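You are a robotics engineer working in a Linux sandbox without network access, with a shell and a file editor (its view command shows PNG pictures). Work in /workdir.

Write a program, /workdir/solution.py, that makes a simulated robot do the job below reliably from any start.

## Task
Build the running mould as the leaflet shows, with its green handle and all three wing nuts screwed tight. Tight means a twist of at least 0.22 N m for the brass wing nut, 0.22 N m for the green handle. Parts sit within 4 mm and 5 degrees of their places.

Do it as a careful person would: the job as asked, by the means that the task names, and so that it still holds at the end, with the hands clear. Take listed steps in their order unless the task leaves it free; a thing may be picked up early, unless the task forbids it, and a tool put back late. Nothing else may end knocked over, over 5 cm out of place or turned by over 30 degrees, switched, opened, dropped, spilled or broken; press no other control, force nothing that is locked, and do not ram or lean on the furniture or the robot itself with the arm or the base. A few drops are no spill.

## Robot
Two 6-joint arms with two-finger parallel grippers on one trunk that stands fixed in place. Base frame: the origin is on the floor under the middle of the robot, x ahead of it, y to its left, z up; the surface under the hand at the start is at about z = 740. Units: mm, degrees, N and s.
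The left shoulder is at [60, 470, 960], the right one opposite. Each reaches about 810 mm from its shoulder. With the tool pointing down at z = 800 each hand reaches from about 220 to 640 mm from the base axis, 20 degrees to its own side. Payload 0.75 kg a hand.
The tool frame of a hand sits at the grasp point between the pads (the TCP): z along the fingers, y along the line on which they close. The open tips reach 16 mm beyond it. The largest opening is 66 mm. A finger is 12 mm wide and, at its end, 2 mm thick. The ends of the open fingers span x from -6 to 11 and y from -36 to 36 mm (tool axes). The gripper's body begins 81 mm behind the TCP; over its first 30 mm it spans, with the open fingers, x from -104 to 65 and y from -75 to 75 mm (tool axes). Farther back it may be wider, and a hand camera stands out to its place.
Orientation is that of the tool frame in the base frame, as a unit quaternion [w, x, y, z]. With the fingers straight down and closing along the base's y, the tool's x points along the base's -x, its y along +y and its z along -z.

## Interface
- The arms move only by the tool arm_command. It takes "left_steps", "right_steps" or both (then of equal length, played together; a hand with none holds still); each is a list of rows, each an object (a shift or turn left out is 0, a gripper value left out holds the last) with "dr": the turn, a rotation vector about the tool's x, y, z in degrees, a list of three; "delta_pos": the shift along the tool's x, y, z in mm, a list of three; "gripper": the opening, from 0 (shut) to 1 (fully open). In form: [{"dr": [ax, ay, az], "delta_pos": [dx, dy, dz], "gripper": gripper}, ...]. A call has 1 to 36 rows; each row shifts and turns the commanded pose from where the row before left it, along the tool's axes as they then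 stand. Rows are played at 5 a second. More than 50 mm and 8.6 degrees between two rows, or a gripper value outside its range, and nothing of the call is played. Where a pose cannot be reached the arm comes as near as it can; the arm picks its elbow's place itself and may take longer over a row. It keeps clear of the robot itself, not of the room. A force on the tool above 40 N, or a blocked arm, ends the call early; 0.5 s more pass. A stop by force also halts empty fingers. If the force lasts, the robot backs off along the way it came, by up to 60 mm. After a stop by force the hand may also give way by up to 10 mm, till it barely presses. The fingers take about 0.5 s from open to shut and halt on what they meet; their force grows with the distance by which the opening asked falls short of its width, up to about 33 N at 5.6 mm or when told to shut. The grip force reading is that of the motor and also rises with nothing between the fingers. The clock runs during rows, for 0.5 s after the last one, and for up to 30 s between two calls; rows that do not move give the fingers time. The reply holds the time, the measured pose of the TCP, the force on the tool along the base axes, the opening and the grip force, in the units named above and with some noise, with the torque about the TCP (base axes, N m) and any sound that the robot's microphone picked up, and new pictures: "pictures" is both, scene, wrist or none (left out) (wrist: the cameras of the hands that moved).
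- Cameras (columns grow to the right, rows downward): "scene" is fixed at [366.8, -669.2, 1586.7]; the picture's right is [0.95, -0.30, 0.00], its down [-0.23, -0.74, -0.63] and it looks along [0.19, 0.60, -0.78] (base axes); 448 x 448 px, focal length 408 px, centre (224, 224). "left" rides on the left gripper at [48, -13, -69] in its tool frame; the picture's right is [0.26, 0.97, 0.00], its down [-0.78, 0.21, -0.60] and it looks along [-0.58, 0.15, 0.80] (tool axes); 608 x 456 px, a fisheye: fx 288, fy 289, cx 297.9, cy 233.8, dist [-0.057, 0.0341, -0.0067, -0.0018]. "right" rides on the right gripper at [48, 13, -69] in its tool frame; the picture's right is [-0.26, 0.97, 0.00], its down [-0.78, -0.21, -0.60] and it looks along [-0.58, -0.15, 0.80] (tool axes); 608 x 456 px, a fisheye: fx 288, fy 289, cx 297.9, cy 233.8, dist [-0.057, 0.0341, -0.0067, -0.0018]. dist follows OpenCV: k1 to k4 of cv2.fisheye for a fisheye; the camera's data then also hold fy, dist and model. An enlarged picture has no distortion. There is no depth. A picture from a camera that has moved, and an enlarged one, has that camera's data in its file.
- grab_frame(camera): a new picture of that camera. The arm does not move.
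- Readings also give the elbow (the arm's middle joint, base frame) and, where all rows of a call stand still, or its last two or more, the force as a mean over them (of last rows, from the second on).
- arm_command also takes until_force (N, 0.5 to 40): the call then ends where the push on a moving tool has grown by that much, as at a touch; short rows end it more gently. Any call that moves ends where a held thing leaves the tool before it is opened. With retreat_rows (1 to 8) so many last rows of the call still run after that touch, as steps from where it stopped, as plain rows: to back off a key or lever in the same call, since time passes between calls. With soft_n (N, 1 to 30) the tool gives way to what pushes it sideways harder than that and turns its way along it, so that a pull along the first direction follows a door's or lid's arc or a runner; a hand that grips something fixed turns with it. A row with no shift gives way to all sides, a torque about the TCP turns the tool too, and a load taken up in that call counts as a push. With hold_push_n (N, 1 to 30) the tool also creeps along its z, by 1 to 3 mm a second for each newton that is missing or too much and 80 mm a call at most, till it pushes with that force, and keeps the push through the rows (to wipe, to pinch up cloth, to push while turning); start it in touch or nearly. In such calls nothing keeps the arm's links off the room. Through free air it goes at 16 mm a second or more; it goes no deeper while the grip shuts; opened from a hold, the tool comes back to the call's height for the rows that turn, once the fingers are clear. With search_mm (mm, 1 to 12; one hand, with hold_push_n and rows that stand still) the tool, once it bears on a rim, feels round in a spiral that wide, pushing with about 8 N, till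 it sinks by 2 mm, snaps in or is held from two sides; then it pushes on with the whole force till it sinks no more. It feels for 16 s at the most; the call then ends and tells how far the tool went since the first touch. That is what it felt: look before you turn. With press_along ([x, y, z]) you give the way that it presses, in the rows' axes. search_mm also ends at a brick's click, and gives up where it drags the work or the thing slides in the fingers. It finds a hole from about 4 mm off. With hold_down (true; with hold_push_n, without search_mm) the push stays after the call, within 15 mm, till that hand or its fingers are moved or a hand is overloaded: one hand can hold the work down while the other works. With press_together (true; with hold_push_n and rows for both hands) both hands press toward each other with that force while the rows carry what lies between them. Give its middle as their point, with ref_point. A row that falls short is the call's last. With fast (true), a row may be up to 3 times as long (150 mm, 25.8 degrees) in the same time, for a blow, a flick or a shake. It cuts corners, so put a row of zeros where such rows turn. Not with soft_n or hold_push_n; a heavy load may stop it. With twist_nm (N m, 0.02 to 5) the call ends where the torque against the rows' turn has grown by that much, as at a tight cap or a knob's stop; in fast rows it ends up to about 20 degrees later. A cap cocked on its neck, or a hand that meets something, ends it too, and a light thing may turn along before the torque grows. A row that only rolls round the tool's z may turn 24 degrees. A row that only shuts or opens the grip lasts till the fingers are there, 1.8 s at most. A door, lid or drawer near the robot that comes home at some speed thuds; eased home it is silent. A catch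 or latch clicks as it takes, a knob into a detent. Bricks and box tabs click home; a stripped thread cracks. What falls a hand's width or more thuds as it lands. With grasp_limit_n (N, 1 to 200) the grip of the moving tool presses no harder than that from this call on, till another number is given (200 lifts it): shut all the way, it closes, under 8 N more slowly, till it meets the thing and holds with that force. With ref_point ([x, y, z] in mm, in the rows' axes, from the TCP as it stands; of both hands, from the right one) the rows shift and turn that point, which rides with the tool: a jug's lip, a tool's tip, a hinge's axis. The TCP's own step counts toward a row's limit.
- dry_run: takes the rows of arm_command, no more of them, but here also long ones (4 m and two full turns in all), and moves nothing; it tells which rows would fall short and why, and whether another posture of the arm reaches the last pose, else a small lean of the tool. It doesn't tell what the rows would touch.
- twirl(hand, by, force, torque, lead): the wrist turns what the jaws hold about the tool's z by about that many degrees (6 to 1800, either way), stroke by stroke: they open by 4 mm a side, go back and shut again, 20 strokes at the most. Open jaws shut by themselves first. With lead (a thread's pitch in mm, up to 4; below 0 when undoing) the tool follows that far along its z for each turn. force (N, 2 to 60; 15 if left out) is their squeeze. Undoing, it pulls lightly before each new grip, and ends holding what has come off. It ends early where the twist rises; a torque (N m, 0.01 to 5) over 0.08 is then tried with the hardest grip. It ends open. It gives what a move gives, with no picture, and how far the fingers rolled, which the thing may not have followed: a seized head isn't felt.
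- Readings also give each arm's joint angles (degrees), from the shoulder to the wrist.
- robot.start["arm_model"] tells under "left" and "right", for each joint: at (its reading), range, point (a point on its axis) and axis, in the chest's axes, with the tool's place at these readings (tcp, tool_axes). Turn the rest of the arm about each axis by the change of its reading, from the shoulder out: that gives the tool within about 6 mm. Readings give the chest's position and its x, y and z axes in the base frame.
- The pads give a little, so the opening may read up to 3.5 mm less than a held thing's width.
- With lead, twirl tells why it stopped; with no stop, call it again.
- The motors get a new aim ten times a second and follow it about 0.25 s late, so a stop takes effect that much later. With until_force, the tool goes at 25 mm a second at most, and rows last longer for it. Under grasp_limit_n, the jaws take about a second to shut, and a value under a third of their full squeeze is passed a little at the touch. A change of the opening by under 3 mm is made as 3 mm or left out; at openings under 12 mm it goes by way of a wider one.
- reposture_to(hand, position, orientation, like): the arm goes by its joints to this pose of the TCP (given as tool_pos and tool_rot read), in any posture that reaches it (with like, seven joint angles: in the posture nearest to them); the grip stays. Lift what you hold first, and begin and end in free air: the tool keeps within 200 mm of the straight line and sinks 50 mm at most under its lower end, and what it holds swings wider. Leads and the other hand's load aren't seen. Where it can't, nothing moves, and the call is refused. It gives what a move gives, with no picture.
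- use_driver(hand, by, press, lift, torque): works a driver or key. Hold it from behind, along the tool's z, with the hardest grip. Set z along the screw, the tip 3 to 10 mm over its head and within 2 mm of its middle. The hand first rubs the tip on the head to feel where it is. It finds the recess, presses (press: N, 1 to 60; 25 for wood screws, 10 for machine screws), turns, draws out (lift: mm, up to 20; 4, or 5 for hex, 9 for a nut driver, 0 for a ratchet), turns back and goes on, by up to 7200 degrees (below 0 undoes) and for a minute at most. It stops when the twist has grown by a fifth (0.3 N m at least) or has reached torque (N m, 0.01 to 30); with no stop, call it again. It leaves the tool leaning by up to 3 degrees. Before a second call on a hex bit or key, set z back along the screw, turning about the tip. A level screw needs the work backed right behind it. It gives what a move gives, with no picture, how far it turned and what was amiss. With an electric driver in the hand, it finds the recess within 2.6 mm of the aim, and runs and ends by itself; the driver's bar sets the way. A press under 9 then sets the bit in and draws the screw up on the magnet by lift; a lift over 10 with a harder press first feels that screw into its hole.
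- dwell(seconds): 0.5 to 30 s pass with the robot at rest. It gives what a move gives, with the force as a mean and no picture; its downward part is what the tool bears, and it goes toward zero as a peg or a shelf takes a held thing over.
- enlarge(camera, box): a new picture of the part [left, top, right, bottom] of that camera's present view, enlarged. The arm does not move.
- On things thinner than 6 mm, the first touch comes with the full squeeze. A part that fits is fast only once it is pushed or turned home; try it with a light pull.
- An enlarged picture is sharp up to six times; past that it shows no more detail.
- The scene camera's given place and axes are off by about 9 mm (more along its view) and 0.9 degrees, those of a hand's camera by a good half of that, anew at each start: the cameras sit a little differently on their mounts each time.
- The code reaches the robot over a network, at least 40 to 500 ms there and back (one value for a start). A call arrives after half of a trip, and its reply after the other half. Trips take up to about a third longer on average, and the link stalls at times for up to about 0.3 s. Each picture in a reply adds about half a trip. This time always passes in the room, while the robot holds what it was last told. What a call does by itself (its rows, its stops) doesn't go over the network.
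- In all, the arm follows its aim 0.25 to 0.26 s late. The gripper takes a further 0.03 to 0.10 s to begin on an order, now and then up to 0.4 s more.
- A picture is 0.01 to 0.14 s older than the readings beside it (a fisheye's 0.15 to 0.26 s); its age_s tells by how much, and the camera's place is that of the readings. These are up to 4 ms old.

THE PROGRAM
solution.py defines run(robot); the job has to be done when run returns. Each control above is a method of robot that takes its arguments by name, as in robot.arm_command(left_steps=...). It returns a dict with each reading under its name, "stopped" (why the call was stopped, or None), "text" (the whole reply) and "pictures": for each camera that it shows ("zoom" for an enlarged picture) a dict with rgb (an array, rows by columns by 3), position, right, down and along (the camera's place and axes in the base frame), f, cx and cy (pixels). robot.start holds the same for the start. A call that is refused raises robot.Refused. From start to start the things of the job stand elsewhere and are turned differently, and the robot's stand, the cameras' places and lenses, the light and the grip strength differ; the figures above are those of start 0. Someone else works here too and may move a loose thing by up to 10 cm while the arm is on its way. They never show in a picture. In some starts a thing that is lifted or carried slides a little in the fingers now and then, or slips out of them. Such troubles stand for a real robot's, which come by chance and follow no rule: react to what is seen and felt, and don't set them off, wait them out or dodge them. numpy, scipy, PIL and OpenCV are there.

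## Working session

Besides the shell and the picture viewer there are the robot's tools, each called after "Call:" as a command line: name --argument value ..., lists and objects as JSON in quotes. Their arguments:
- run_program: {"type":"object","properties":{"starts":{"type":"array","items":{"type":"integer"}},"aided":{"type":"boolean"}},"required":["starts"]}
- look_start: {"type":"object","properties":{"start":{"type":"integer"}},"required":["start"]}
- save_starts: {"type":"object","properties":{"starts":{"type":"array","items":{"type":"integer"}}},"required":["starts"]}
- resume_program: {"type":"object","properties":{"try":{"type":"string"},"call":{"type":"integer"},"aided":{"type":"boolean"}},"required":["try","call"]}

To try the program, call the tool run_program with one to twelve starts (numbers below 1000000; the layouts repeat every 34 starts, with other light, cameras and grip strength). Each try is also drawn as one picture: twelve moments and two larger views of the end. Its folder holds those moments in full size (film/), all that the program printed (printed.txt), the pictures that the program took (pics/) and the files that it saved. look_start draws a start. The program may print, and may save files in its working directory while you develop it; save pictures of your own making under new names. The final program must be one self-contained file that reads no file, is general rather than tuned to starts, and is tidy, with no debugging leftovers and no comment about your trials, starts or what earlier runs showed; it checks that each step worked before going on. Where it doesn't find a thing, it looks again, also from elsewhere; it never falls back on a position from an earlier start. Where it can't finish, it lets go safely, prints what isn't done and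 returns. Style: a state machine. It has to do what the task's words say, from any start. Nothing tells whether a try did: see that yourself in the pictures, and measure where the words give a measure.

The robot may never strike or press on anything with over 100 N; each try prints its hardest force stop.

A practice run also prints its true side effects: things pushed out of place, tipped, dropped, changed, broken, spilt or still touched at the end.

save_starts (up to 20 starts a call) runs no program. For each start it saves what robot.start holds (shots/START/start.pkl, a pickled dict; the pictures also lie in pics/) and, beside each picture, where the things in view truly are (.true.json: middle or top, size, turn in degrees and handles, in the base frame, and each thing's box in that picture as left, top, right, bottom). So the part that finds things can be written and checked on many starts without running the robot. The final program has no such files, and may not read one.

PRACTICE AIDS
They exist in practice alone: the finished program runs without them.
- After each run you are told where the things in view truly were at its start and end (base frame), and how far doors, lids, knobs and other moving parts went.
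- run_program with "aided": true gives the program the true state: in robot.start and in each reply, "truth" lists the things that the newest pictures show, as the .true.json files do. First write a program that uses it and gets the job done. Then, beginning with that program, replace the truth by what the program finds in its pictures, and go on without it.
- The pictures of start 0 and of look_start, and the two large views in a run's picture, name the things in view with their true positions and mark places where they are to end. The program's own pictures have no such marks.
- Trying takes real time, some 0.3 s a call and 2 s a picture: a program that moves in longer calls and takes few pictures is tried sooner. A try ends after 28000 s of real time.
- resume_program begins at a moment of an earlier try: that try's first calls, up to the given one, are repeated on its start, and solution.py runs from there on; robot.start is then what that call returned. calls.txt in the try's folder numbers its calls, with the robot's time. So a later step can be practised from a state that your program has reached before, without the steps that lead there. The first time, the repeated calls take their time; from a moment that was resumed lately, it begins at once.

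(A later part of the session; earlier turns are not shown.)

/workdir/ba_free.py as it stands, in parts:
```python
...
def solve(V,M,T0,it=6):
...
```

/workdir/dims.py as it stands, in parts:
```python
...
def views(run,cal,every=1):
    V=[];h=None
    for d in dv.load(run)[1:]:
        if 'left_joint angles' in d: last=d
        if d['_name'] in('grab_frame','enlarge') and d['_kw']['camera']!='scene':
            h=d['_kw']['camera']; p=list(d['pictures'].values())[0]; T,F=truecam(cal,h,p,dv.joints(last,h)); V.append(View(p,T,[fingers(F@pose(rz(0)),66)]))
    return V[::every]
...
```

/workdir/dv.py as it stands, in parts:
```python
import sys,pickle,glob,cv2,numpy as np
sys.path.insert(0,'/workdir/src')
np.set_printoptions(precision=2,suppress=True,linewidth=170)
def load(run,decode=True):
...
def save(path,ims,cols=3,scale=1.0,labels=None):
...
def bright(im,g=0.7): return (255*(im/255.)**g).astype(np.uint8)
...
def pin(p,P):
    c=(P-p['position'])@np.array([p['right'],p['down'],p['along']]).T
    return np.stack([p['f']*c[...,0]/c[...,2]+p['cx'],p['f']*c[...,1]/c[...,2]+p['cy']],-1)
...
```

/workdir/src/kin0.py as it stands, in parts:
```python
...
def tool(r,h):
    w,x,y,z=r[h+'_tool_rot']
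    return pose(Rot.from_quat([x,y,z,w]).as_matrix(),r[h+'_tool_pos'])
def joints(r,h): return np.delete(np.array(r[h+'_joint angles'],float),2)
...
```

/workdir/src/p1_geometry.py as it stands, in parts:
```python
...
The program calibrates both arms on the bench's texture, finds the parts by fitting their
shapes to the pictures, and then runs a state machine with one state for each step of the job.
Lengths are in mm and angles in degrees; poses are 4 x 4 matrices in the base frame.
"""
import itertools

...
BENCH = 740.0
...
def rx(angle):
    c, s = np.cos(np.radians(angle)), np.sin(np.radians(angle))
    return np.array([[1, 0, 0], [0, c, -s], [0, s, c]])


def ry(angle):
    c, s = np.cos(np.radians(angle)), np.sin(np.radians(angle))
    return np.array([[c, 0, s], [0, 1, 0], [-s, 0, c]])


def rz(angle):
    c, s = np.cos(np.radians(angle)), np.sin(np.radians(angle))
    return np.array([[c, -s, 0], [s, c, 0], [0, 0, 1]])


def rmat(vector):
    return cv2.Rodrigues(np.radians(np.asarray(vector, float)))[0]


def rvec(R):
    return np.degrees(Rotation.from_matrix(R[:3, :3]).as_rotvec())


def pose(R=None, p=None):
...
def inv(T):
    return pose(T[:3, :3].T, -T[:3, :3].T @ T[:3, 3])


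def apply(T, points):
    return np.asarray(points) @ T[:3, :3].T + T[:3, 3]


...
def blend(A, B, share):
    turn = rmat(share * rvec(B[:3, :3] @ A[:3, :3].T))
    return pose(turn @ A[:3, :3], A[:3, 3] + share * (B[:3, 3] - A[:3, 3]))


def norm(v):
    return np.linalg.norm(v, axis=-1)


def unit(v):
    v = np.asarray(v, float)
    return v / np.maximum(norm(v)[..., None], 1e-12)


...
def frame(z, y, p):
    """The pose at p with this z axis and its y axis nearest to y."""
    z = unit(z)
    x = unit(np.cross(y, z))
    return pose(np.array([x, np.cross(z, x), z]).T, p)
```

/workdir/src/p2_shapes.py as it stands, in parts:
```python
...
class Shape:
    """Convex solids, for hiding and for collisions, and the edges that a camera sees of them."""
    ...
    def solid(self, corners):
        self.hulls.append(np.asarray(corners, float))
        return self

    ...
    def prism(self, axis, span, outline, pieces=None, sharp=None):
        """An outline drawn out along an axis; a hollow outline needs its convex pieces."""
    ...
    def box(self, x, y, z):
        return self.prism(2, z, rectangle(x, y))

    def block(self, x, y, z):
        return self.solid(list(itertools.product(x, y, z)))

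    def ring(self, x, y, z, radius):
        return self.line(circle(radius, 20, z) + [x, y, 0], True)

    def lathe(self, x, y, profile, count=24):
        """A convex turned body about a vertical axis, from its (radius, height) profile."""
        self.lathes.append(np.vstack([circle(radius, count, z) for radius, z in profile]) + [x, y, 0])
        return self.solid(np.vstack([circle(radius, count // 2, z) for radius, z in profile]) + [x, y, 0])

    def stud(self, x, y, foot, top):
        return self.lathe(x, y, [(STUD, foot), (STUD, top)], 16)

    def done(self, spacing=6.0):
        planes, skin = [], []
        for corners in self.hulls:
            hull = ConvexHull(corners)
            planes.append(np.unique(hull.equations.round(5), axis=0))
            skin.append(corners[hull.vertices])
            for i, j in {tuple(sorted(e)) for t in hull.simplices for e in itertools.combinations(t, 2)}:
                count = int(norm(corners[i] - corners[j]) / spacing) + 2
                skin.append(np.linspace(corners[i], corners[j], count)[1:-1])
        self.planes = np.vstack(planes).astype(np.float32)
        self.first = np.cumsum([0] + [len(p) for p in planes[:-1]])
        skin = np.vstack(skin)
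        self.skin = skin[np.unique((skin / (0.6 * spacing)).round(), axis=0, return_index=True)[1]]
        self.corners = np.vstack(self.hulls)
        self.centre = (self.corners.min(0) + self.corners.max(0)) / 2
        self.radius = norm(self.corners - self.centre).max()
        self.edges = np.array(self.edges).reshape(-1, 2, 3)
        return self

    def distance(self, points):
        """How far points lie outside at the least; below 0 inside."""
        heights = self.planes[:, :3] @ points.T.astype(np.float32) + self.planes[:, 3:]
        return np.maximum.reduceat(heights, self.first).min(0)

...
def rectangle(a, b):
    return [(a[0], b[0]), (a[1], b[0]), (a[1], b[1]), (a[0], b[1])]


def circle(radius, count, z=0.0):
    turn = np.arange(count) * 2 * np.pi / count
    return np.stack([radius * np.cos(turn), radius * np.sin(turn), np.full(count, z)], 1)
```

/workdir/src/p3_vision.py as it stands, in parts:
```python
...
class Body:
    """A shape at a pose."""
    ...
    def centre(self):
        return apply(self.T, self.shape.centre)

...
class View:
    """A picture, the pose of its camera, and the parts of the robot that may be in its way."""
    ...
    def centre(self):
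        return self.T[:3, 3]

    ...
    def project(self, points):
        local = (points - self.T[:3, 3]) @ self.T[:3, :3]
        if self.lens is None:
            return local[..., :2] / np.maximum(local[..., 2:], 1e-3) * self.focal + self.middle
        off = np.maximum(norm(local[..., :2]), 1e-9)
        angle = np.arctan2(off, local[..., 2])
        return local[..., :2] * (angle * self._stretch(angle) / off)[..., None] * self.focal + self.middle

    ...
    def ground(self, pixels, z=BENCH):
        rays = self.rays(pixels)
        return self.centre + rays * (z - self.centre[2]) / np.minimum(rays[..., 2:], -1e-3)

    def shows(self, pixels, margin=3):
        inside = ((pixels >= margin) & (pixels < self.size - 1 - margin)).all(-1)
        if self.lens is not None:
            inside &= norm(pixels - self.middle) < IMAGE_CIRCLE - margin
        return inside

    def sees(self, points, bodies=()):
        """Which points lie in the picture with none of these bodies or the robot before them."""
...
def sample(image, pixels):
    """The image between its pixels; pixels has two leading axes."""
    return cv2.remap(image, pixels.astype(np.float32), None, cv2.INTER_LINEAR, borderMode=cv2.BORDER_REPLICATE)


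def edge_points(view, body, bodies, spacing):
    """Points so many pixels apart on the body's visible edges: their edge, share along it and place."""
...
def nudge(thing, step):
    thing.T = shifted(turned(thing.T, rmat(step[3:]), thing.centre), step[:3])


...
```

```bash
cd /workdir; export OMP_NUM_THREADS=1 OPENBLAS_NUM_THREADS=1; cat >> src/p2_shapes.py <<'E'
STUD = 3.7
CENTRE_STUD, STOCK_STUD = np.array([0.0, 8.0]), np.array([0.0, 140.0])
LOW_STUD, HIGH_STUD = np.array([-110.0, 0.0]), np.array([110.0, 0.0])
ARCH = [(0, 17), (1, 20.5), (4, 21.6), (7, 20.4), (9, 21.5), (11, 25.1), (15, 26.4), (18, 25.9), (27, 30.1),
        (37, 33.1), (47, 34.6), (60, 35.1)]


def arch(first, last, drop):
    half = [(along * (last - first) / 120, height - drop) for along, height in ARCH]
    return [(first + a, b) for a, b in half] + [(last - a, b) for a, b in half[-2::-1]]


def arch_pieces(curve, near, far, foot, top):
    return [rectangle((near, curve[0][0]), (foot, top)), rectangle((curve[-1][0], far), (foot, top)),
            rectangle((near, far), (curve[11][1], top)),
            [curve[2], curve[5], curve[9], (curve[9][0], top), (near, top)],
            [curve[-3], curve[-6], curve[-10], (curve[-10][0], top), (far, top)]]


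def slipper_shape():
    shape = Shape().box((-130, 130), (-25, 25), (0, 17.6)).stud(*CENTRE_STUD, 17.6, 83.6)
    for side, top in ((-1, 71.8), (1, 83.8)):
        shape.box((110 * side - 15.8, 110 * side + 15.8), (-19.8, 19.8), (17.6, top)).stud(110 * side, 0, top, top + 19)
        shape.prism(1, (-22, 22), [(9.7 * side, 17.6), (34 * side, 17.6), (22.2 * side, 39.5), (9.7 * side, 39.5)])
    return shape.done()


def stock_shape():
    curve = arch(23, 143, 0)
    outline = [(143, 0), (167, 0), (167, 70), (-54, 70), (-54, 0), (-34, 0), (-34, 18), (18, 18), (18, 0), (23, 0)]
    pieces = arch_pieces(curve, 18, 167, 0, 70) + [rectangle((-54, -34), (0, 70)), rectangle((-54, 23), (18, 70))]
    return Shape().prism(0, (-9, 9), outline + curve, pieces, range(10)).ring(0, 0, 70, 4.4).stud(0, 132, 70, 102.7).done()


def template_shape():
    curve = arch(25.5, 141, 2.2)
    outline = [(141, 2), (157, 2), (157, 70), (20, 70), (20, 2), (25.5, 2)]
    shape = Shape().prism(0, (9.5, 11.5), outline + curve, arch_pieces(curve, 20, 157, 2, 72), range(6))
    shape.box((-11.5, 11.5), (-20, 157), (70, 72)).box((-11.5, -9.5), (20, 157), (56, 70))
    for y, z in itertools.product((0, 132), (70, 72)):
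        shape.ring(0, y, z, 5)
    return shape.done()


def brace_shape():
    return Shape().box((-103, 103), (-12, 12), (0, 11.6)).ring(-89, 0, 11.6, 5.1).ring(89, 0, 11.6, 5.1).done()


def nut_shape():
    shape = Shape().lathe(0, 0, [(8, 0), (6.6, 9.1)])
    shape.ring(0, 0, 0, 8).ring(0, 0, 0, 4.4).ring(0, 0, 9.1, 6.6).ring(0, 0, 9.1, 4.4)
    wing = [(7.6, 1.2), (12.1, 2), (19.1, 9), (20.6, 15.1), (18.1, 19.2), (13, 18.7), (6.3, 9.3)]
    for side in (-1, 1):
        shape.prism(1, (-1.7, 1.7), [(side * x, z) for x, z in wing])
    return shape.done(4)


def handle_shape():
    bulb = [(9.3, 16), (13, 20), (16.5, 25), (18, 30), (17.5, 35), (14.5, 40), (9, 43), (1, 44)]
    return Shape().lathe(0, 0, [(10, 0), (10, 5), (9.3, 16)]).lathe(0, 0, bulb).ring(0, 0, 5, 10).done()


def rest_shape():
    return Shape().box((-30, 30), (-97.5, 97.5), (0, 9.5)).box((-8, 8), (-77.3, 77.3), (9.5, 82)).done()


@functools.cache
def hand_shape(width):
    """A gripper opened so many mm, in its tool frame; the fingers come first."""
    shape = Shape()
    levels = [(16, (-2.3, 8.3), (0, 2)), (-35, (-21, 20), (4.3, 22)), (-55, (-29, 30), (6, 26.5)), (-74, (-21, 21), (6, 26.5))]
    for side in (-1, 1):
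        shape.solid([(x, side * (width / 2 + y), z) for z, xs, ys in levels for x in xs for y in ys])
    shape.block((-37, 33), (-78, 78), (-104, -74)).block((40, 68), (-32, 32), (-100, -66))
    return shape.block((-117, 45), (-28, 28), (-150, -96)).done(5)


SHAPES = dict(slipper=slipper_shape(), stock=stock_shape(), template=template_shape(), brace=brace_shape(),
              nut=nut_shape(), handle=handle_shape(), rest=rest_shape())


E
sed -i 's/^import itertools/import functools\nimport itertools/' src/p1_geometry.py
cat > src/p4_arms.py <<'E'
# ---------------------------------------------------------------- arms

LIMITS = np.array([[-170, 170], [-100, 69.5], [4, 172], [-172, 172], [5, 124], [-172, 172]], float)
FRICTION = np.array([0.22, 0.6, 0.35, 0.12, 0.1, 0.4])
SOFTNESS = np.array([0, 0.16, 0.13, 0.5, 0.5, 0])
ERROR_SIZES = np.array([2.5] * 6 + [1.5, 1.5, 3, 0.5, 0.5] + [5] * 3 + [0.5] * 3)
UPPER_ARM, FOREARM, HAND = np.array([59.55, 0, 300]), 300.0, 199.7
OPEN = 66.0


def picture_pose(picture):
    axes = np.array([picture['right'], picture['down'], picture['along']]).T
    return pose(Rotation.from_matrix(axes).as_matrix(), picture['position'])


class Arm:
    """An arm's readings, what it was told, and the errors that lie between its readings and the room."""

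    def __init__(self, name, start):
        self.name, self.side = name, 1 if name == 'right' else -1
        self.shoulder = np.array([60.0, -470 * self.side, 960])
        self.errors = np.zeros(len(ERROR_SIZES))
        self.mount = inv(self.reported(start)) @ picture_pose(start['pictures'][name])
        self.read(start)
        self.aim, self.trim = self.q + self.sag(self.q), np.zeros(6)
        self.opening, self.load = OPEN, None

    def reported(self, reply):
        w, x, y, z = reply[self.name + '_tool_rot']
        return pose(Rotation.from_quat([x, y, z, w]).as_matrix(), reply[self.name + '_tool_pos'])

    def read(self, reply):
        self.q = self.fused(np.delete(np.array(reply[self.name + '_joint angles'], float), 2), self.reported(reply))
        self.width, self.force = reply[self.name + '_width'], np.array(reply[self.name + '_force'])

    def fused(self, q, T):
        """Joint angles that agree best with these angles and this reported pose."""
        axes, points, reached = self.chain(q)
        J = np.vstack([np.radians(np.cross(axes, reached[:3, 3] - points)).T, axes.T])
        miss = np.r_[T[:3, 3] - reached[:3, 3], rvec(T[:3, :3] @ reached[:3, :3].T)]
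        weight = np.repeat([0.1, 0.035], 3) ** -2.0
        return q + np.linalg.solve(J.T @ (J * weight[:, None]) + np.eye(6) / 0.03 ** 2, J.T @ (weight * miss))

    def chain(self, q):
        """The joints' axes, a point on each, and the tool's pose, as the robot reckons them."""
        waist = rz(self.side * q[0])
        elbow = self.shoulder + waist @ ry(q[1]) @ UPPER_ARM
        forearm = waist @ ry(q[1] + q[2])
        wrist = elbow + forearm[:, 2] * FOREARM
        rolled = forearm @ rz(self.side * q[3])
        R = rolled @ ry(q[4]) @ rz(self.side * q[5])
        axes = [self.side * Z, waist[:, 1], waist[:, 1], self.side * forearm[:, 2], rolled[:, 1], self.side * R[:, 2]]
        return np.array(axes), np.array([self.shoulder] * 2 + [elbow] + [wrist] * 3), pose(R, wrist + R[:, 2] * HAND)

    def sag(self, q):
        """How far the joints' aim has to lie beyond a posture to carry the arm's weight there."""
        axes, points, T = self.chain(q)
        masses = np.array([0.8, 0.32, 0.41, 0.115, 0.85])
        places = np.array([0.3 * points[1] + 0.7 * points[2], 0.65 * points[2] + 0.35 * points[3],
                           0.17 * points[2] + 0.83 * points[3], apply(T, [0, 0, -153]), apply(T, [-7, 0, -90])])
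        torques = np.cross(places - points[:, None], 9.81e-3 * Z) * masses[:, None] * axes[:, None]
        return SOFTNESS * np.triu(torques.sum(2), -1).sum(1) + [0, 0.2, 0, 0, 0, 0]

    def base(self):
        tilt = rmat([*self.errors[9:11], 0])
        return pose(tilt, self.shoulder + self.errors[6:9] - tilt @ self.shoulder)

    def tool(self, q=None):
        """Where the tool truly is at these readings."""
        return self.base() @ self.chain((self.q if q is None else q) + self.errors[:6])[2]

    def eye(self):
        """The camera's true pose in the tool frame."""
        return pose(rmat(self.errors[14:]), self.errors[11:14]) @ self.mount

    def camera(self, q=None):
        return self.tool(q) @ self.eye()

    def postures(self, poses):
        """The readings at which the tool truly has these poses; nan where it cannot get."""
        poses = inv(self.base()) @ poses
        wrist = poses[..., :3, 3] - HAND * poses[..., :3, 2] - self.shoulder
        waist, out, upper = np.arctan2(wrist[..., 1], wrist[..., 0]), norm(wrist[..., :2]), norm(UPPER_ARM)
        cosine = (norm(wrist) ** 2 - upper ** 2 - FOREARM ** 2) / (2 * upper * FOREARM)
        bend = np.arccos(np.where(np.abs(cosine) <= 1, cosine, np.nan))
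        lean = np.arctan2(out, wrist[..., 2]) - np.arctan2(FOREARM * np.sin(bend), upper + FOREARM * np.cos(bend))
        cw, sw, cp, sp = np.cos(waist), np.sin(waist), np.cos(lean + bend), np.sin(lean + bend)
        forearm = np.stack([cw * cp, sw * cp, -sp, -sw, cw, 0 * cw, cw * sp, sw * sp, cp], -1).reshape(cw.shape + (3, 3))
        M, kink = forearm @ poses[..., :3, :3], np.arctan2(UPPER_ARM[0], UPPER_ARM[2])
        q = np.stack([self.side * waist, lean - kink, bend + kink, self.side * np.arctan2(M[..., 1, 2], M[..., 0, 2]),
                      np.arccos(np.clip(M[..., 2, 2], -1, 1)), self.side * np.arctan2(M[..., 2, 1], -M[..., 2, 0])], -1)
        q = (np.degrees(q) - self.errors[:6] + 180) % 360 - 180
        return np.where(((q > LIMITS[:, 0]) & (q < LIMITS[:, 1])).all(-1)[..., None], q, np.nan)

    def hand(self, T=None, width=None):
        shape = hand_shape(round(self.width if width is None else width))
        return Body(self.name, shape, self.tool() if T is None else T)

    def limbs(self, q=None):
        """Points along the arm, each the middle of a ball of radius LIMB."""
        points, T = self.chain((self.q if q is None else q) + self.errors[:6])[1:]
        return apply(self.base(), np.vstack([np.linspace(points[1], points[2], 7), np.linspace(points[2], points[3], 9)[1:],
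                                             points[3] + 40 * T[:3, 2]]))


LIMB = 42.0


# ---------------------------------------------------------------- calibration on the bench's texture

MAP_STEP, MAP_CORNER, MAP_SIZE = 1.25, np.array([150.0, -800.0]), (600, 1280)


def disc(size):
    return cv2.getStructuringElement(cv2.MORPH_ELLIPSE, (size, size))


def bench_pixels(view):
    """The picture's log brightness, and where it shows the bare bench."""
    red, green, blue = np.moveaxis(np.log(cv2.GaussianBlur(view.rgb.astype(np.float32), (0, 0), 0.8) + 4), 2, 0)
    teal, cool = (green + blue) / 2 - red, blue - green
    core = (teal > 0.3) & (green > 3.55) & (cool > -0.2)
    if core.sum() < 500:
        return red, np.zeros_like(core)
    usual_teal, usual_cool = np.median(teal[core]), np.median(cool[core])
    core = (teal > 0.4 * usual_teal) & (green > 3.55) & (cool > usual_cool - 0.25)
    bench = cv2.morphologyEx(cv2.morphologyEx(core.astype(np.uint8), cv2.MORPH_OPEN, disc(3)), cv2.MORPH_CLOSE, disc(11))
    other = ((teal < -0.1) | (cool < usual_cool - 0.35) | (green < 3.4)).astype(np.uint8)
    return red, cv2.erode(bench & ~cv2.morphologyEx(other, cv2.MORPH_OPEN, disc(2)), disc(7)) > 0


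def bench_map(view):
    """The bench's fine texture as this view shows it from above, and where it shows it."""
    cells = (np.moveaxis(np.mgrid[:MAP_SIZE[0]:4, :MAP_SIZE[1]:4], 0, 2) + 1.5) * MAP_STEP + MAP_CORNER
    points = np.insert(cells, 2, BENCH, 2)
    blur = norm(points - view.centre) ** 2 / (view.centre[2] - BENCH) / view.focal[0]
    coarse = np.dstack([view.project(points), blur]).astype(np.float32)
    fine = cv2.resize(coarse, MAP_SIZE[::-1], interpolation=cv2.INTER_LINEAR)
    brightness, bench = bench_pixels(view)
    shown = cv2.remap(bench.astype(np.float32), fine[..., :2].copy(), None, cv2.INTER_NEAREST) * (fine[..., 2] < 3.2)
    texture = sample(np.ascontiguousarray(brightness), fine[..., :2]) * shown
    near, wide = (cv2.GaussianBlur(texture, (0, 0), s) / (cv2.GaussianBlur(shown, (0, 0), s) + 1e-4) for s in (1, 7))
    return (near - wide) * shown, shown


def matching_spots(first, second, reach, half=14, stride=22):
    """Pairs of places on two maps of the bench that show the same spot."""
    size, rim = 2 * half + 1, half + reach
    usable = (cv2.blur(first[1], (size, size)) > 0.93) & (cv2.blur(second[1], (size, size)) > (0.93 if reach < 10 else 0.5))
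    pairs = []
    for i, j in np.argwhere(usable[rim:-rim:stride, rim:-rim:stride]) * stride + rim:
        likeness = cv2.matchTemplate(second[0][i - rim:i + rim + 1, j - rim:j + rim + 1],
                                     first[0][i - half:i + half + 1, j - half:j + half + 1], cv2.TM_CCOEFF_NORMED)
        a, b = np.unravel_index(likeness.argmax(), likeness.shape)
        if not 0.6 < likeness[a, b] < 0.9999 or min(a, b) == 0 or max(a, b) == 2 * reach:
            continue
        c = likeness[a - 1:a + 2, b - 1:b + 2]
        twist = (c[2, 2] + c[0, 0] - c[2, 0] - c[0, 2]) / 4
        bend = -np.array([[c[2, 1] + c[0, 1] - 2 * c[1, 1], twist], [twist, c[1, 2] + c[1, 0] - 2 * c[1, 1]]])
        if np.linalg.eigvalsh(bend)[0] > 0.015:
            shift = np.linalg.solve(bend, [c[2, 1] - c[0, 1], c[1, 2] - c[1, 0]]) / 2 + [a - reach, b - reach]
            pairs.append([[i, j], shift + [i, j]])
    if len(pairs) < 8:
        return None
    pairs = np.array(pairs) * MAP_STEP + MAP_CORNER
    agree = cv2.findHomography(pairs[:, 0], pairs[:, 1], cv2.RANSAC, 1.0 if reach < 10 else 2.0)[1].ravel() > 0
    return np.insert(pairs[agree], 2, BENCH, 2) if agree.sum() >= 8 else None


def ground_slopes(view, pixels):
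    """Where pixels lie on the bench, and how these places move with the view's six degrees of freedom."""
    points = view.ground(pixels)
    ray = points - view.centre
    moves = np.concatenate([np.broadcast_to(np.eye(3), (len(ray), 3, 3)), np.radians(np.cross(np.eye(3), ray[:, None]))], 1)
    return points[:, :2], (moves[..., :2] - moves[..., 2:] * (ray[:, :2] / ray[:, 2:])[:, None]).transpose(0, 2, 1)


def difference(A, B):
    return np.r_[A[:3, 3] - B[:3, 3], rvec(A[:3, :3] @ B[:3, :3].T)]


def adjust(arms, views, matches, width):
    """One step of the bundle adjustment of the views' poses and the arms' errors; returns the misses."""
    count, first = len(ERROR_SIZES), 6 * len(views)
    H, g, misses = np.zeros((first + 2 * count,) * 2), np.zeros(first + 2 * count), []

    def add(slots, J, miss, weight):
        H[np.ix_(slots, slots)] += J.T @ (J * weight[:, None])
        g[slots] += J.T @ (weight * miss)

    for i, j, *pixels in matches:
        (here, A), (there, B) = ground_slopes(views[i], pixels[0]), ground_slopes(views[j], pixels[1])
        misses.append(norm(here - there))
        add(np.r_[6 * i:6 * i + 6, 6 * j:6 * j + 6], np.concatenate([A, -B], 2).reshape(-1, 12), (here - there).ravel(),
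            np.repeat(2 / (1 + (misses[-1] / width) ** 2), 2))
    for k, arm in enumerate(arms):
        slots, errors = first + count * k + np.arange(count), arm.errors
        add(slots, np.eye(count), errors, ERROR_SIZES ** -2.0)
        for i, view in enumerate(views):
            if view.arm is arm:
                expected, slopes = arm.camera(view.q), []
                for step in 0.01 * np.eye(count):
                    arm.errors = errors + step
                    slopes.append(difference(expected, arm.camera(view.q)) / 0.01)
                arm.errors, miss = errors, difference(view.T, expected) / VIEW_SLACK
                add(np.r_[6 * i:6 * i + 6, slots], np.hstack([np.eye(6), np.transpose(slopes)]) / VIEW_SLACK[:, None], miss,
                    np.full(6, 1 / (1 + miss @ miss / 100)))
    step = -np.linalg.solve(H, g)
    for i, view in enumerate(views):
        nudge(view, step[6 * i:6 * i + 6])
    for k, arm in enumerate(arms):
        arm.errors = arm.errors + step[first + count * k:][:count]
    return np.concatenate(misses)


VIEW_SLACK = np.repeat([0.3, 0.08], 3)


def calibrate(arms, views):
    """Finds the arms' errors from the bench's texture; tells whether the views then agree."""
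    for reach in (52, 36, 12, 4):
        maps = [bench_map(view) for view in views]
        shown = np.array([m[1][::16, ::16].ravel() for m in maps])
        overlap = shown @ shown.T * (1 - np.eye(len(views)))
        across = overlap * [[a.arm is not b.arm for a in views] for b in views]
        pairs = {tuple(sorted((i, j))) for table, most in ((overlap, 5), (across, 2))
                 for i, row in enumerate(table) for j in np.argsort(-row)[:most] if row[j] > 20}
        spots = {(i, j): matching_spots(maps[i], maps[j], reach) for i, j in pairs}
        matches = [(i, j, views[i].project(s[:, 0]), views[j].project(s[:, 1])) for (i, j), s in spots.items() if s is not None]
        if not matches:
            return False
        for width in (reach, reach / 2, reach / 4, 2, 1):
            misses = adjust(arms, views, matches, width)
    for view in views:
        view.blinds = [view.arm.hand(view.T @ inv(view.arm.eye()), view.width)]
    linked = {k for match in matches for k in match[:2]}
    return np.median(misses) < 0.5 and len(linked) > 0.7 * len(views)


E
cat > lib.py <<'E'
import sys,pickle,glob,json,time
sys.path.insert(0,'/workdir')
import dv
for f in sorted(glob.glob('/workdir/src/p[1-9]*.py')): exec(compile(open(f).read(),f,'exec'))
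def draw(v,bodies,col=(255,255,0),k=2,hide=None):
    im=cv2.resize(dv.bright(v.rgb),None,fx=k,fy=k,interpolation=cv2.INTER_CUBIC)
    for b in bodies:
        i,sh,e=edge_points(v,b,hide or bodies,5/k)
        for u in (v.project(apply(b.T,e[:,0]+sh[:,None]*(e[:,1]-e[:,0])))+0.5)*k-0.5: cv2.circle(im,tuple((u*8).round().astype(int)),4,col,-1,cv2.LINE_AA,3)
    return im
E
cat > design.py <<'E'
from lib import *
st=pickle.load(open('shots/0/start.pkl','rb')); A=Arm('right',st); rng=np.random.default_rng(1)
def jac(q,f):
    A.errors=np.zeros(17); T=f(q); J=[]
    for s in 0.01*np.eye(17): A.errors=s; J.append(difference(f(q),T)/0.01)
    A.errors=np.zeros(17); return np.array(J).T
G=np.array([(x,y,740.) for x in range(280,790,50) for y in range(-600,601,50) if x<700 or abs(y)>220])
G=G[np.minimum(norm(G[:,:2]-[60,470]),norm(G[:,:2]-[60,-470]))<760]
mirror=np.array([np.argmin(norm(G-g*[1,-1,1])) for g in G])
C=[]
while len(C)<1500:
    t=np.array([rng.uniform(300,720),rng.uniform(-560,80),740]); d=rz(rng.uniform(0,360))@rx(rng.uniform(0,42))@Z
    c=t+d*rng.uniform(240,380); R=frame(-d,rng.normal(size=3),c); T=R@inv(A.mount); q=A.postures(T)
    if np.isnan(q[0]) or not(20<q[4]<118) or abs(q[3])>75 or abs(q[5])>150 or q[1]>55 or q[0]<-15: continue
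    P=apply(T,hand_shape(66).corners); L=A.limbs(q)
    if P[:,2].min()<905 or P[:,0].max()>600 or L[7:,2].min()<960 or P[:,1].max()>120 or P[:,0].min()<200: continue
    v=View(st['pictures']['right'],R,[A.hand(T,66)]); dist=norm(G-c)
    cov=v.sees(G)*np.clip((620-dist)/200,0,1)*v.shows(v.project(G),25)
    if cov.sum()<25: continue
    J=jac(q,A.camera)/VIEW_SLACK[:,None]; C.append((q,J.T@J,cov,unit(G-c)))
W=[]
while len(W)<150:
    R=rz(rng.uniform(0,360))@rx(rng.choice([0,0,45]))@rz(rng.uniform(0,360))@np.diag([-1.,1,-1]); q=A.postures(pose(R,[rng.uniform(280,700),rng.uniform(-500,100),rng.uniform(745,850)]))
    if not np.isnan(q[0]): W.append(jac(q,A.tool)*np.r_[1,1,1,2,2,2][:,None])
W=np.vstack(W); Q=W.T@W/150
def score(ix):
    H=np.diag(ERROR_SIZES**-2.)+sum(C[i][1] for i in ix); var=np.trace(np.linalg.solve(H,Q))
    cov=sum(C[i][2] for i in ix); d=sum(C[i][2][:,None]*C[i][3] for i in ix); cov=cov+cov[mirror]; d=d+d[mirror]*[1,-1,1]
    spread=cov-norm(d)
    return var+2*np.mean(np.maximum(0,4-cov)**2)+8*np.mean(np.maximum(0,0.6-spread)**2),var,cov
ix=list(rng.choice(len(C),11))
for it in range(4):
    for k in range(len(ix)):
        ix[k]=min(range(len(C)),key=lambda i:score(ix[:k]+[i]+ix[k+1:])[0])
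    print(score(ix)[:2],np.percentile(score(ix)[2],[0,5,25,50]))
qs=[C[i][0].round() for i in ix]; park=np.array([-30,-35,120,0,90,0.])
def L(o): s=[qs[o[0]]]+[qs[i] for i in o]+[park]; return np.abs(np.diff(s,axis=0)*[2,2,2,1,1,.6]).max(1).sum()
o=list(range(11))
for it in range(20000):
    i,j=sorted(rng.choice(12,2,replace=False)); n=o[:i]+o[i:j][::-1]+o[j:]
    if L(n)<L(o): o=n
for i in o: print(qs[i].astype(int).tolist(),A.camera(qs[i])[:3,3],A.camera(qs[i])[:3,2])
E
time python design.py
```

```text
Still running in the background as job /tmp/bash_jobs.1000/b81dc38c03b2 (pid 2182).
```

```bash
cd /workdir; kill -- -$(cat /tmp/bash_jobs.1000/b81dc38c03b2/pid); cat /tmp/bash_jobs.1000/b81dc38c03b2/stdout; export OMP_NUM_THREADS=1 OPENBLAS_NUM_THREADS=1; timeout 60 python - <<'E'
from lib import *
st=pickle.load(open('shots/0/start.pkl','rb'))
for h in ('left','right'):
    A=Arm(h,st); print(A.q,A.postures(A.tool()),A.sag(A.q))
    for q in ([10,20,80,30,60,-50],[10,20,80,-130,60,150]): print(A.postures(A.tool(np.array(q,float))))
E
```

```text
[53.8  26.71 56.17  0.08 98.58 53.49] [53.8  26.71 56.17  0.08 98.58 53.49] [ 0.   -1.13 -0.54 -0.02 -0.01  0.  ]
[ 10.  20.  80.  30.  60. -50.]
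[  10.   20.   80. -130.   60.  150.]
[49.54  2.53 82.93  0.02 95.72 49.2 ] [49.54  2.53 82.93  0.02 95.72 49.2 ] [ 0.   -0.73 -0.54 -0.02 -0.01  0.  ]
[ 10.  20.  80.  30.  60. -50.]
[  10.   20.   80. -130.   60.  150.]
```

```bash
cd /workdir; export OMP_NUM_THREADS=1 OPENBLAS_NUM_THREADS=1; python - <<'E'
s=open('design.py').read()
s=s.replace("C=[]\nwhile len(C)<1500:","C=[]; cnt=np.zeros(5); t0=time.time()\nwhile len(C)<800 and time.time()-t0<60:\n    cnt[0]+=1")
s=s.replace("    P=apply(T,hand","    cnt[1]+=1\n    P=apply(T,hand").replace("    v=View(","    cnt[2]+=1\n    v=View(").replace("W=[]\n","print(cnt,len(C),flush=True)\nW=[]\n")
open('design.py','w').write(s)
E
time timeout 100 python design.py
```

```text
[316633. 113761.  43001.      0.      0.] 0Traceback (most recent call last):
  File "/workdir/design.py", line 35, in <module>
    ix=list(rng.choice(len(C),11))
            ~~~~~~~~~~^^^^^^^^^^^
  File "numpy/random/_generator.pyx", line 864, in numpy.random._generator.Generator.choice
ValueError: a must be a positive integer unless no samples are taken

real	1m0.552s
user	1m0.514s
sys	0m0.028s
```

```bash
cd /workdir; export OMP_NUM_THREADS=1 OPENBLAS_NUM_THREADS=1; python - <<'E'
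s=open('src/p2_shapes.py').read()
s=s.replace('''def hand_shape(width):
    """A gripper opened so many mm, in its tool frame; the fingers come first."""''','''def hand_shape(width, whole=True):
    """A gripper opened so many mm, or only its fingers, in the tool frame."""''')
s=s.replace('''    shape.block((-37, 33), (-78, 78), (-104, -74)).block((40, 68), (-32, 32), (-100, -66))
    return shape.block((-117, 45), (-28, 28), (-150, -96)).done(5)''','''    if whole:
        shape.block((-37, 33), (-78, 78), (-104, -74)).block((40, 68), (-32, 32), (-100, -66))
        shape.block((-117, 45), (-28, 28), (-150, -96))
    return shape.done(5)''')
open('src/p2_shapes.py','w').write(s)
s=open('src/p4_arms.py').read()
s=s.replace('''    def hand(self, T=None, width=None):
        shape = hand_shape(round(self.width if width is None else width))''','''    def hand(self, T=None, width=None, whole=True):
        shape = hand_shape(round(self.width if width is None else width), whole)''').replace("view.width)]","view.width, False)]")
open('src/p4_arms.py','w').write(s)
E
sed -i 's/A.hand(T,66)/A.hand(T,66,False)/; s/len(C)<800/len(C)<2500/' design.py
time timeout 300 python design.py
```

```text
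[18472.  6607.  2500.     0.     0.] 2500
(np.float64(1.2158404554443132), np.float64(1.1296198494668506)) [3.39 4.17 5.07 5.88]
(np.float64(1.1670495953679734), np.float64(1.099500736759257)) [3.68 4.23 5.27 6.  ]
(np.float64(1.1478178592008033), np.float64(1.0975636108990565)) [3.58 4.17 5.27 5.91]
(np.float64(1.1478178592008033), np.float64(1.0975636108990565)) [3.58 4.17 5.27 5.91]
[-12, 10, 108, 55, 35, 133] [ 549.19 -524.46 1041.4 ] [ 0.08  0.53 -0.84]
[15, 17, 82, 6, 64, 149] [ 560.25 -311.31 1073.77] [-0.29 -0.14 -0.95]
[55, 10, 99, -9, 79, 41] [ 243.58 -174.49 1017.96] [ 0.63 -0.14 -0.76]
[36, 17, 106, 65, 56, 9] [ 312.06 -127.62 1014.49] [ 0.32  0.51 -0.8 ]
[33, 28, 76, -24, 52, -148] [ 576.74 -212.9  1040.05] [-0.08 -0.01 -1.  ]
[56, 45, 51, -42, 54, -128] [ 497.76    6.92 1049.57] [ 0.2   0.08 -0.98]
[42, 43, 61, -53, 98, -128] [ 542.2  -213.66 1023.94] [-0.22 -0.58 -0.79]
[41, 24, 92, -63, 80, -106] [ 497.37 -270.34 1054.92] [ 0.08 -0.51 -0.86]
[-5, 18, 94, -23, 56, -52] [ 476.28 -584.76  999.46] [ 0.6   0.12 -0.79]
[-6, -12, 127, -20, 54, -106] [ 353.29 -583.07 1032.4 ] [ 0.11  0.33 -0.94]
[-13, -14, 129, -21, 51, -59] [ 299.39 -603.4  1022.5 ] [ 0.6   0.13 -0.79]
real	0m16.646s
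user	0m16.583s
sys	0m0.046s
```

```bash
cd /workdir; export OMP_NUM_THREADS=1 OPENBLAS_NUM_THREADS=1; cat > src/p5_motion.py <<'E'
# ---------------------------------------------------------------- moving about

PARK = np.array([-30, -35, 120, 0, 90, 0.0])
SURVEY = np.array([[-13, -14, 129, -21, 51, -59], [-6, -12, 127, -20, 54, -106], [-5, 18, 94, -23, 56, -52],
                   [41, 24, 92, -63, 80, -106], [42, 43, 61, -53, 98, -128], [56, 45, 51, -42, 54, -128],
                   [33, 28, 76, -24, 52, -148], [36, 17, 106, 65, 56, 9], [55, 10, 99, -9, 79, 41],
                   [15, 17, 82, 6, 64, 149], [-12, 10, 108, 55, 35, 133]], float)
FAR = 40.0


class Setback(Exception):
    """A move that did not work; the state machine looks again and tries once more."""


def separation(a, b):
    """How far two bodies are apart, up to FAR; below 0 where they meet."""
    least = FAR
    if norm(a.centre - b.centre) < a.shape.radius + b.shape.radius + FAR:
        for one, other in ((a, b), (b, a)):
            points = apply(inv(other.T) @ one.T, one.shape.skin)
            points = points[(np.abs(points - other.shape.centre) < other.shape.half + FAR).all(1)]
            if len(points):
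                least = min(least, float(other.shape.distance(points).min()))
    return least


def lowest(body):
    return float(apply(body.T, body.shape.corners)[:, 2].min() - BENCH)


class Rig:
    """Both arms and the things on the bench: moves that keep clear of them, and pictures."""

    def __init__(self, robot):
        self.robot = robot
        self.arms = [Arm(name, robot.start) for name in ('left', 'right')]
        self.bodies = []
        self.random = np.random.default_rng(0)

    def other(self, arm):
        return self.arms[arm is self.arms[0]]

    def call(self, control, **arguments):
        try:
            reply = getattr(self.robot, control)(**arguments)
        except self.robot.Refused as refusal:
            raise Setback(f'{control} was refused: {refusal}') from refusal
        if 'left_tool_pos' in reply:
            for arm in self.arms:
                arm.read(reply)
        return reply

    def play(self, arm, aims, **options):
        """Sends the arm's aim through these joint angles, one row each."""
        for first in range(0, len(aims), 36):
            rows, last = [], arm.chain(arm.aim)[2]
            for aim in aims[first:first + 36]:
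                new = arm.chain(aim)[2]
                step, last = inv(last) @ new, new
                rows.append(dict(delta_pos=step[:3, 3].tolist(), dr=rvec(step).tolist(), gripper=arm.opening / OPEN))
            reply = self.call('arm_command', **{arm.name + '_steps': rows}, **options)
            arm.aim = aim
            if reply['stopped']:
                arm.aim, arm.trim, arm.adrift = arm.q + arm.sag(arm.q), np.zeros(6), True
                raise Setback(f'the {arm.name} arm was stopped: {reply["stopped"]}')
        return reply

    def follow(self, arm, path, pace=1.0, **options):
        """Leads the readings through these postures, at this share of the full speed."""
        aims, start = [], arm.q
        for goal in path:
            count = int(np.ceil(arm.effort(start, goal) / pace))
            lead = FRICTION * np.clip((goal - start) / 0.06, -1, 1) + arm.trim
            shares = np.linspace(0, 1, max(count, 1) + 1)[1:]
            if goal is path[-1] and count > 1:
                shares = np.r_[shares[:-1], 1 - 0.45 / count, 1 - 0.12 / count, 1]
            aims += [q + arm.sag(q) + lead for q in start + shares[:, None] * (goal - start)]
            start = goal
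        return self.play(arm, arm.bridge(aims[0]) + aims + aims[-1:], **options)

    def resume(self, arm):
        """After a stop, tells the arm its aim anew; it has to stand in free air."""
        aim = arm.q + arm.sag(arm.q)
        T = arm.chain(aim)[2]
        self.call('reposture_to', hand=arm.name, position=T[:3, 3].tolist(), like=np.insert(aim, 2, 0).tolist(),
                  orientation=Rotation.from_matrix(T[:3, :3]).as_quat()[[3, 0, 1, 2]].tolist())
        arm.aim, arm.trim, arm.adrift = aim, np.zeros(6), False

    def posture(self, arm, T):
        q = arm.postures(T)
        if np.isnan(q).any():
            raise Setback(f'the {arm.name} arm cannot reach {T[:3, 3].round()}')
        return q

    def line(self, arm, T, speed=60.0, **options):
        """Moves the tool straight to a pose at so many mm a second."""
        start = arm.tool()
        count = int(max(np.array(gap(start, T)) / [15, 6])) + 1
        path = [self.posture(arm, blend(start, T, share)) for share in np.linspace(0, 1, count + 1)[1:]]
        if np.abs(np.diff([arm.q] + path, axis=0)).max() > 60:
            raise Setback(f'the {arm.name} wrist would have to flip')
        return self.follow(arm, path, speed / 225, **options)

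    def settle(self, arm, T, within=0.6, tries=5, tip=np.zeros(3)):
        """Corrects the aim till this point of the tool stands where it is at T; tells the miss."""
        goal = self.posture(arm, T)
        for attempt in range(tries + 1):
            miss = norm(apply(arm.tool(), tip) - apply(T, tip)) + 0.5 * gap(arm.tool(), T)[1]
            if miss < within + 0.15 or attempt == tries:
                return miss
            arm.trim = np.clip(arm.trim + (0.8 if attempt == 0 else 0.4) * (goal - arm.q), -2.5, 2.5)
            self.follow(arm, [goal], 0.2)

    def view(self, arm):
        picture = self.call('grab_frame', camera=arm.name)['pictures'][arm.name]
        q = arm.fused(arm.q, picture_pose(picture) @ inv(arm.mount))
        view = View(picture, arm.camera(q), [arm.hand(arm.tool(q), whole=False), self.other(arm).hand()])
        view.arm, view.q, view.width = arm, q, arm.width
        return view

    def clearance(self, arm, q, width=None, skip=(), loaded=True):
        """How near the arm and its load come to the bench, the things on it and the other arm."""
        T, limbs, other = arm.tool(q), arm.limbs(q), self.other(arm)
        moving = [arm.hand(T, width)] + ([arm.load.at(T @ arm.hold)] if arm.load and loaded else [])
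        least = min(min(map(lowest, moving)), limbs[:, 2].min() - LIMB - BENCH, FAR)
        theirs = other.limbs()
        least = min(least, norm(limbs[:, None] - theirs).min() - 2 * LIMB)
        for body in moving:
            least = min(least, body.shape.distance(apply(inv(body.T), theirs)).min() - LIMB)
        for body in self.bodies + [other.hand()]:
            if body is not arm.load and body not in skip:
                least = min(least, *(separation(part, body) for part in moving))
                if norm(limbs - body.centre).min() < body.shape.radius + LIMB + FAR:
                    least = min(least, body.shape.distance(apply(inv(body.T), limbs)).min() - LIMB)
        return float(least)

    def passable(self, arm, path, ends, margin):
        """Whether a path keeps the margin, or near its ends no less than they have."""
        counts = [int(3 * arm.effort(a, b)) + 2 for a, b in zip(path, path[1:])]
        steps = np.vstack([np.linspace(a, b, n)[1:] for a, b, n in zip(path, path[1:], counts)])
        for index in self.random.permutation(len(steps) - 1):
            needed = min(margin, ends[0] + 2 * index - 1, ends[1] + 2 * (len(steps) - index - 2) - 1)
            if self.clearance(arm, steps[index]) < needed:
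                return False
        return True

    def route(self, arm, goal):
        """Postures that lead to the goal over and round everything."""
        ends = self.clearance(arm, arm.q), self.clearance(arm, goal)
        for margin in (30, 15):
            for attempt in range(40):
                rise = (0, 50, 100, 170)[attempt % 4]
                via = [arm.raised(arm.q, rise), arm.raised(goal, rise)] if rise else []
                if attempt >= 4:
                    middle = (arm.q + goal) / 2 + self.random.normal(size=6) * [10, 0, 0, 20, 20, 30]
                    middle[1:3] += self.random.uniform(0, 0.8, 2) * (PARK - middle)[1:3]
                    via.insert(len(via) // 2, np.clip(middle, LIMITS[:, 0] + 10, LIMITS[:, 1] - 10))
                if self.passable(arm, [arm.q] + via + [goal], ends, margin):
                    return via + [goal]
        raise Setback(f'no free way for the {arm.name} arm')

    def go(self, arm, goal):
        if arm.adrift and self.clearance(arm, arm.q) > 10:
            self.resume(arm)
        if np.abs(goal - arm.q).max() > 1:
            self.follow(arm, self.route(arm, goal), 0.7 if arm.load else 1.0)

    def grip(self, arm, opening, **options):
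        arm.opening = float(np.clip(opening, 0, OPEN))
        self.play(arm, [arm.aim] * 3, **options)

    def survey(self):
        """Pictures of the whole bench from high above it."""
        views = []
        for arm in self.arms:
            self.follow(arm, [PARK])
        for arm in self.arms:
            for q in SURVEY:
                self.follow(arm, [q])
                self.play(arm, [arm.aim] * 2)
                views.append(self.view(arm))
            self.follow(arm, [PARK])
        return views


E
python - <<'E'
s=open('src/p4_arms.py').read()
s=s.replace("        self.opening, self.load = OPEN, None\n","        self.opening, self.load, self.hold, self.adrift = OPEN, None, None, False\n")
s=s.replace("    def hand(self, T=None",'''    def effort(self, a, b):
        """How many rows at full speed lie between two postures."""
        poses = [self.chain(q)[2] for q in np.linspace(a, b, 4)]
        return 3 * max(max(np.array(gap(A, B)) / [43, 7.4]) for A, B in zip(poses, poses[1:]))

    def bridge(self, aim):
        """Aims that fill a gap between the present aim and this one."""
        return list(np.linspace(self.aim, aim, int(self.effort(self.aim, aim) / 1.08) + 2)[1:-1])

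    def raised(self, q, rise):
        """A posture like q with the hand about so much higher."""
        lean = np.degrees(rise / max(norm((self.chain(q)[1][3] - self.shoulder)[:2]), 250))
        return np.clip(q + [0, -lean, 0, 0, lean * np.cos(np.radians(q[3])), 0], LIMITS[:, 0], LIMITS[:, 1])

    def hand(self, T=None''')
open('src/p4_arms.py','w').write(s)
s=open('src/p2_shapes.py').read()
s=s.replace("        self.radius = norm(self.corners - self.centre).max()\n","        self.half = self.corners.max(0) - self.centre\n        self.radius = norm(self.corners - self.centre).max()\n")
open('src/p2_shapes.py','w').write(s)
E
cat > src/dev1.py <<'E'
import pickle, time
np.set_printoptions(precision=2,suppress=True,linewidth=170)
class Log:
    def __init__(s,robot): s.r=robot; s.n=0; s.Refused=robot.Refused; s.start=robot.start; s.truth={}; s.add('start',{},robot.start)
    def add(s,name,kw,r):
        d={k:v for k,v in r.items() if k not in('pictures','text')}
        if name not in ('arm_command','grab_frame') or r.get('stopped'): d['text']=r.get('text')
        d['pictures']={c:{k:(v if k!='rgb' else cv2.imencode('.png',v)[1]) for k,v in p.items()} for c,p in (r.get('pictures') or {}).items()}
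        with open('log.pkl','ab') as f: pickle.dump((s.n,name,kw,d),f)
        s.n+=1; s.last=r
    def __getattr__(s,name):
        def f(**kw):
            r=getattr(s.r,name)(**kw); s.add(name,kw,r); return r
        return f
DOWN=np.diag([-1.,1,-1])
E
cat > src/e7.py <<'E'
def run(robot):
    robot=Log(robot); rig=Rig(robot)
    views=rig.survey(); t=time.process_time()
    print(calibrate(rig.arms,views),time.process_time()-t)
    for a in rig.arms: print(a.errors)
    print(np.array([difference(v.T,v.arm.camera(v.q)) for v in views]).std(0))
    pickle.dump(([a.errors for a in rig.arms],[(v.arm.name,v.q,v.T) for v in views]),open('cal.pkl','wb'))
E
cat src/p[1-5]*.py src/dev1.py src/e7.py > solution.py; python -c "import solution"
```

```text
(no output)
```

Call:
run_program --starts '[0,1]' --aided true

```text
start 0: the program ran to its end; ended at 141 s after 70 calls; force stops 0; side effects: none; picture: runs/009_start0/film.png
truly, at the start (base frame, mm): mould slipper middle [542.0, 8.0, 791.0], turned -57.0 degrees; mould stock middle [481.0, 213.0, 791.0], turned -78.0 degrees; zinc template middle [455.0, 308.0, 789.0], turned -93.0 degrees; red brace middle [476.0, -281.0, 746.0], turned 84.0 degrees; red brace middle [578.0, -306.0, 746.0], turned 95.0 degrees; green handle middle [621.0, -153.0, 757.0], turned 7.0 degrees; brass wing nut middle [362.0, 53.0, 748.0], turned -103.0 degrees; brass wing nut middle [365.0, -423.0, 748.0], turned -66.0 degrees; brass wing nut middle [673.0, -384.0, 748.0], turned -175.0 degrees; template rest middle [456.0, 308.0, 781.0], turned -93.0 degrees
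truly, at the end (base frame, mm): mould slipper middle [542.0, 8.0, 791.0], turned -57.0 degrees; mould stock middle [481.0, 213.0, 791.0], turned -78.0 degrees; zinc template middle [455.0, 308.0, 789.0], turned -93.0 degrees; red brace middle [476.0, -281.0, 746.0], turned 84.0 degrees; red brace middle [578.0, -306.0, 746.0], turned 95.0 degrees; green handle middle [621.0, -153.0, 757.0], turned 7.0 degrees; brass wing nut middle [362.0, 53.0, 748.0], turned -103.0 degrees; brass wing nut middle [365.0, -423.0, 748.0], turned -66.0 degrees; brass wing nut middle [673.0, -384.0, 748.0], turned -175.0 degrees
True 13.86100454
[ 0.98  0.17  0.04 -3.93 -0.66  3.38 -0.02 -1.47 -0.16  0.27 -0.24  1.28  4.47  1.64 -0.1   0.04 -0.14]
[ 0.05 -0.51  0.46  0.45 -1.94  0.02  0.02  1.47 -0.32 -0.    0.27 -3.29 -2.66  8.94  0.14 -0.11  0.  ]
[0.17 0.21 0.16 0.04 0.04 0.03]

start 1: the program ran to its end; ended at 138 s after 70 calls; force stops 0; side effects: none; picture: runs/009_start1/film.png
truly, at the start (base frame, mm): mould slipper middle [345.0, 26.0, 791.0], turned -105.0 degrees; mould stock middle [528.0, 226.0, 791.0], turned -70.0 degrees; zinc template middle [361.0, 394.0, 789.0], turned -90.0 degrees; red brace middle [539.0, 54.0, 746.0], turned -177.0 degrees; red brace middle [575.0, -387.0, 746.0], turned -139.0 degrees; green handle middle [433.0, -220.0, 757.0], turned 34.0 degrees; brass wing nut middle [313.0, -314.0, 748.0], turned 58.0 degrees; brass wing nut middle [575.0, -80.0, 748.0], turned -159.0 degrees; brass wing nut middle [477.0, -60.0, 748.0], turned -60.0 degrees; template rest middle [362.0, 394.0, 781.0], turned -90.0 degrees
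truly, at the end (base frame, mm): mould slipper middle [345.0, 26.0, 791.0], turned -105.0 degrees; mould stock middle [528.0, 226.0, 791.0], turned -70.0 degrees; zinc template middle [361.0, 394.0, 789.0], turned -90.0 degrees; red brace middle [539.0, 54.0, 746.0], turned -177.0 degrees; red brace middle [575.0, -387.0, 746.0], turned -139.0 degrees; green handle middle [433.0, -220.0, 757.0], turned 34.0 degrees; brass wing nut middle [313.0, -314.0, 748.0], turned 58.0 degrees; brass wing nut middle [575.0, -80.0, 748.0], turned -159.0 degrees; brass wing nut middle [477.0, -60.0, 748.0], turned -60.0 degrees; template rest middle [362.0, 394.0, 781.0], turned -90.0 degrees
True 14.192194059
[ 0.8   0.17 -0.07 -1.41 -0.07 -1.54 -0.03 -0.81  0.04  0.05 -0.14 -2.52  3.71  5.49 -0.02  0.16  0.06]
[-0.3   0.01  0.05 -0.14  1.14  3.02  0.03  0.81 -0.36 -0.   -0.03 -6.33  2.12  5.91  0.02 -0.31  0.12]
[0.23 0.22 0.17 0.04 0.03 0.04]
```

```bash
cd /workdir; export OMP_NUM_THREADS=1 OPENBLAS_NUM_THREADS=1
cat >> lib.py <<'E'
def survey_of(run):
    L=dv.load(run); arms={h:Arm(h,L[0]) for h in('left','right')}; E,VT=pickle.load(open(f'/workdir/runs/{run}/cal.pkl','rb'))
    for a,e in zip(arms.values(),E): a.errors=e
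    V=[]
    for d,(h,q,T) in zip([d for d in L if d['_name']=='grab_frame'],VT):
        a=arms[h]; v=View(d['pictures'][h],T,[a.hand(T@inv(a.eye()),66,False)]); v.arm,v.q,v.width=a,q,66; V.append(v)
    return list(arms.values()),V,L
E
python - <<'E'
from lib import *
A,V,L=survey_of('009_start1')
dv.save('tmp/a.png',[dv.bright(v.rgb) for v in V],5,0.6,range(22))
print([d for d in L if d['_name']=='grab_frame'][0].keys(), L[0]['truth'][:2] if isinstance(L[0]['truth'],list) else L[0]['truth'])
E
```

```text
dict_keys(['stopped', 'taken', 'truth', 'pictures', '_name', '_kw', '_n']) [{'name': 'mould slipper', 'centre': [345.0, 26.0, 791.0], 'size': [260.0, 50.0, 103.0], 'yaw': -105.0, 'tilt': 0, 'foot_top_z': [740.0, 843.0]}, {'name': 'mould stock', 'centre': [528.0, 226.0, 791.0], 'size': [18.0, 221.0, 103.0], 'yaw': -70.0, 'tilt': 0, 'foot_top_z': [740.0, 843.0]}]
```

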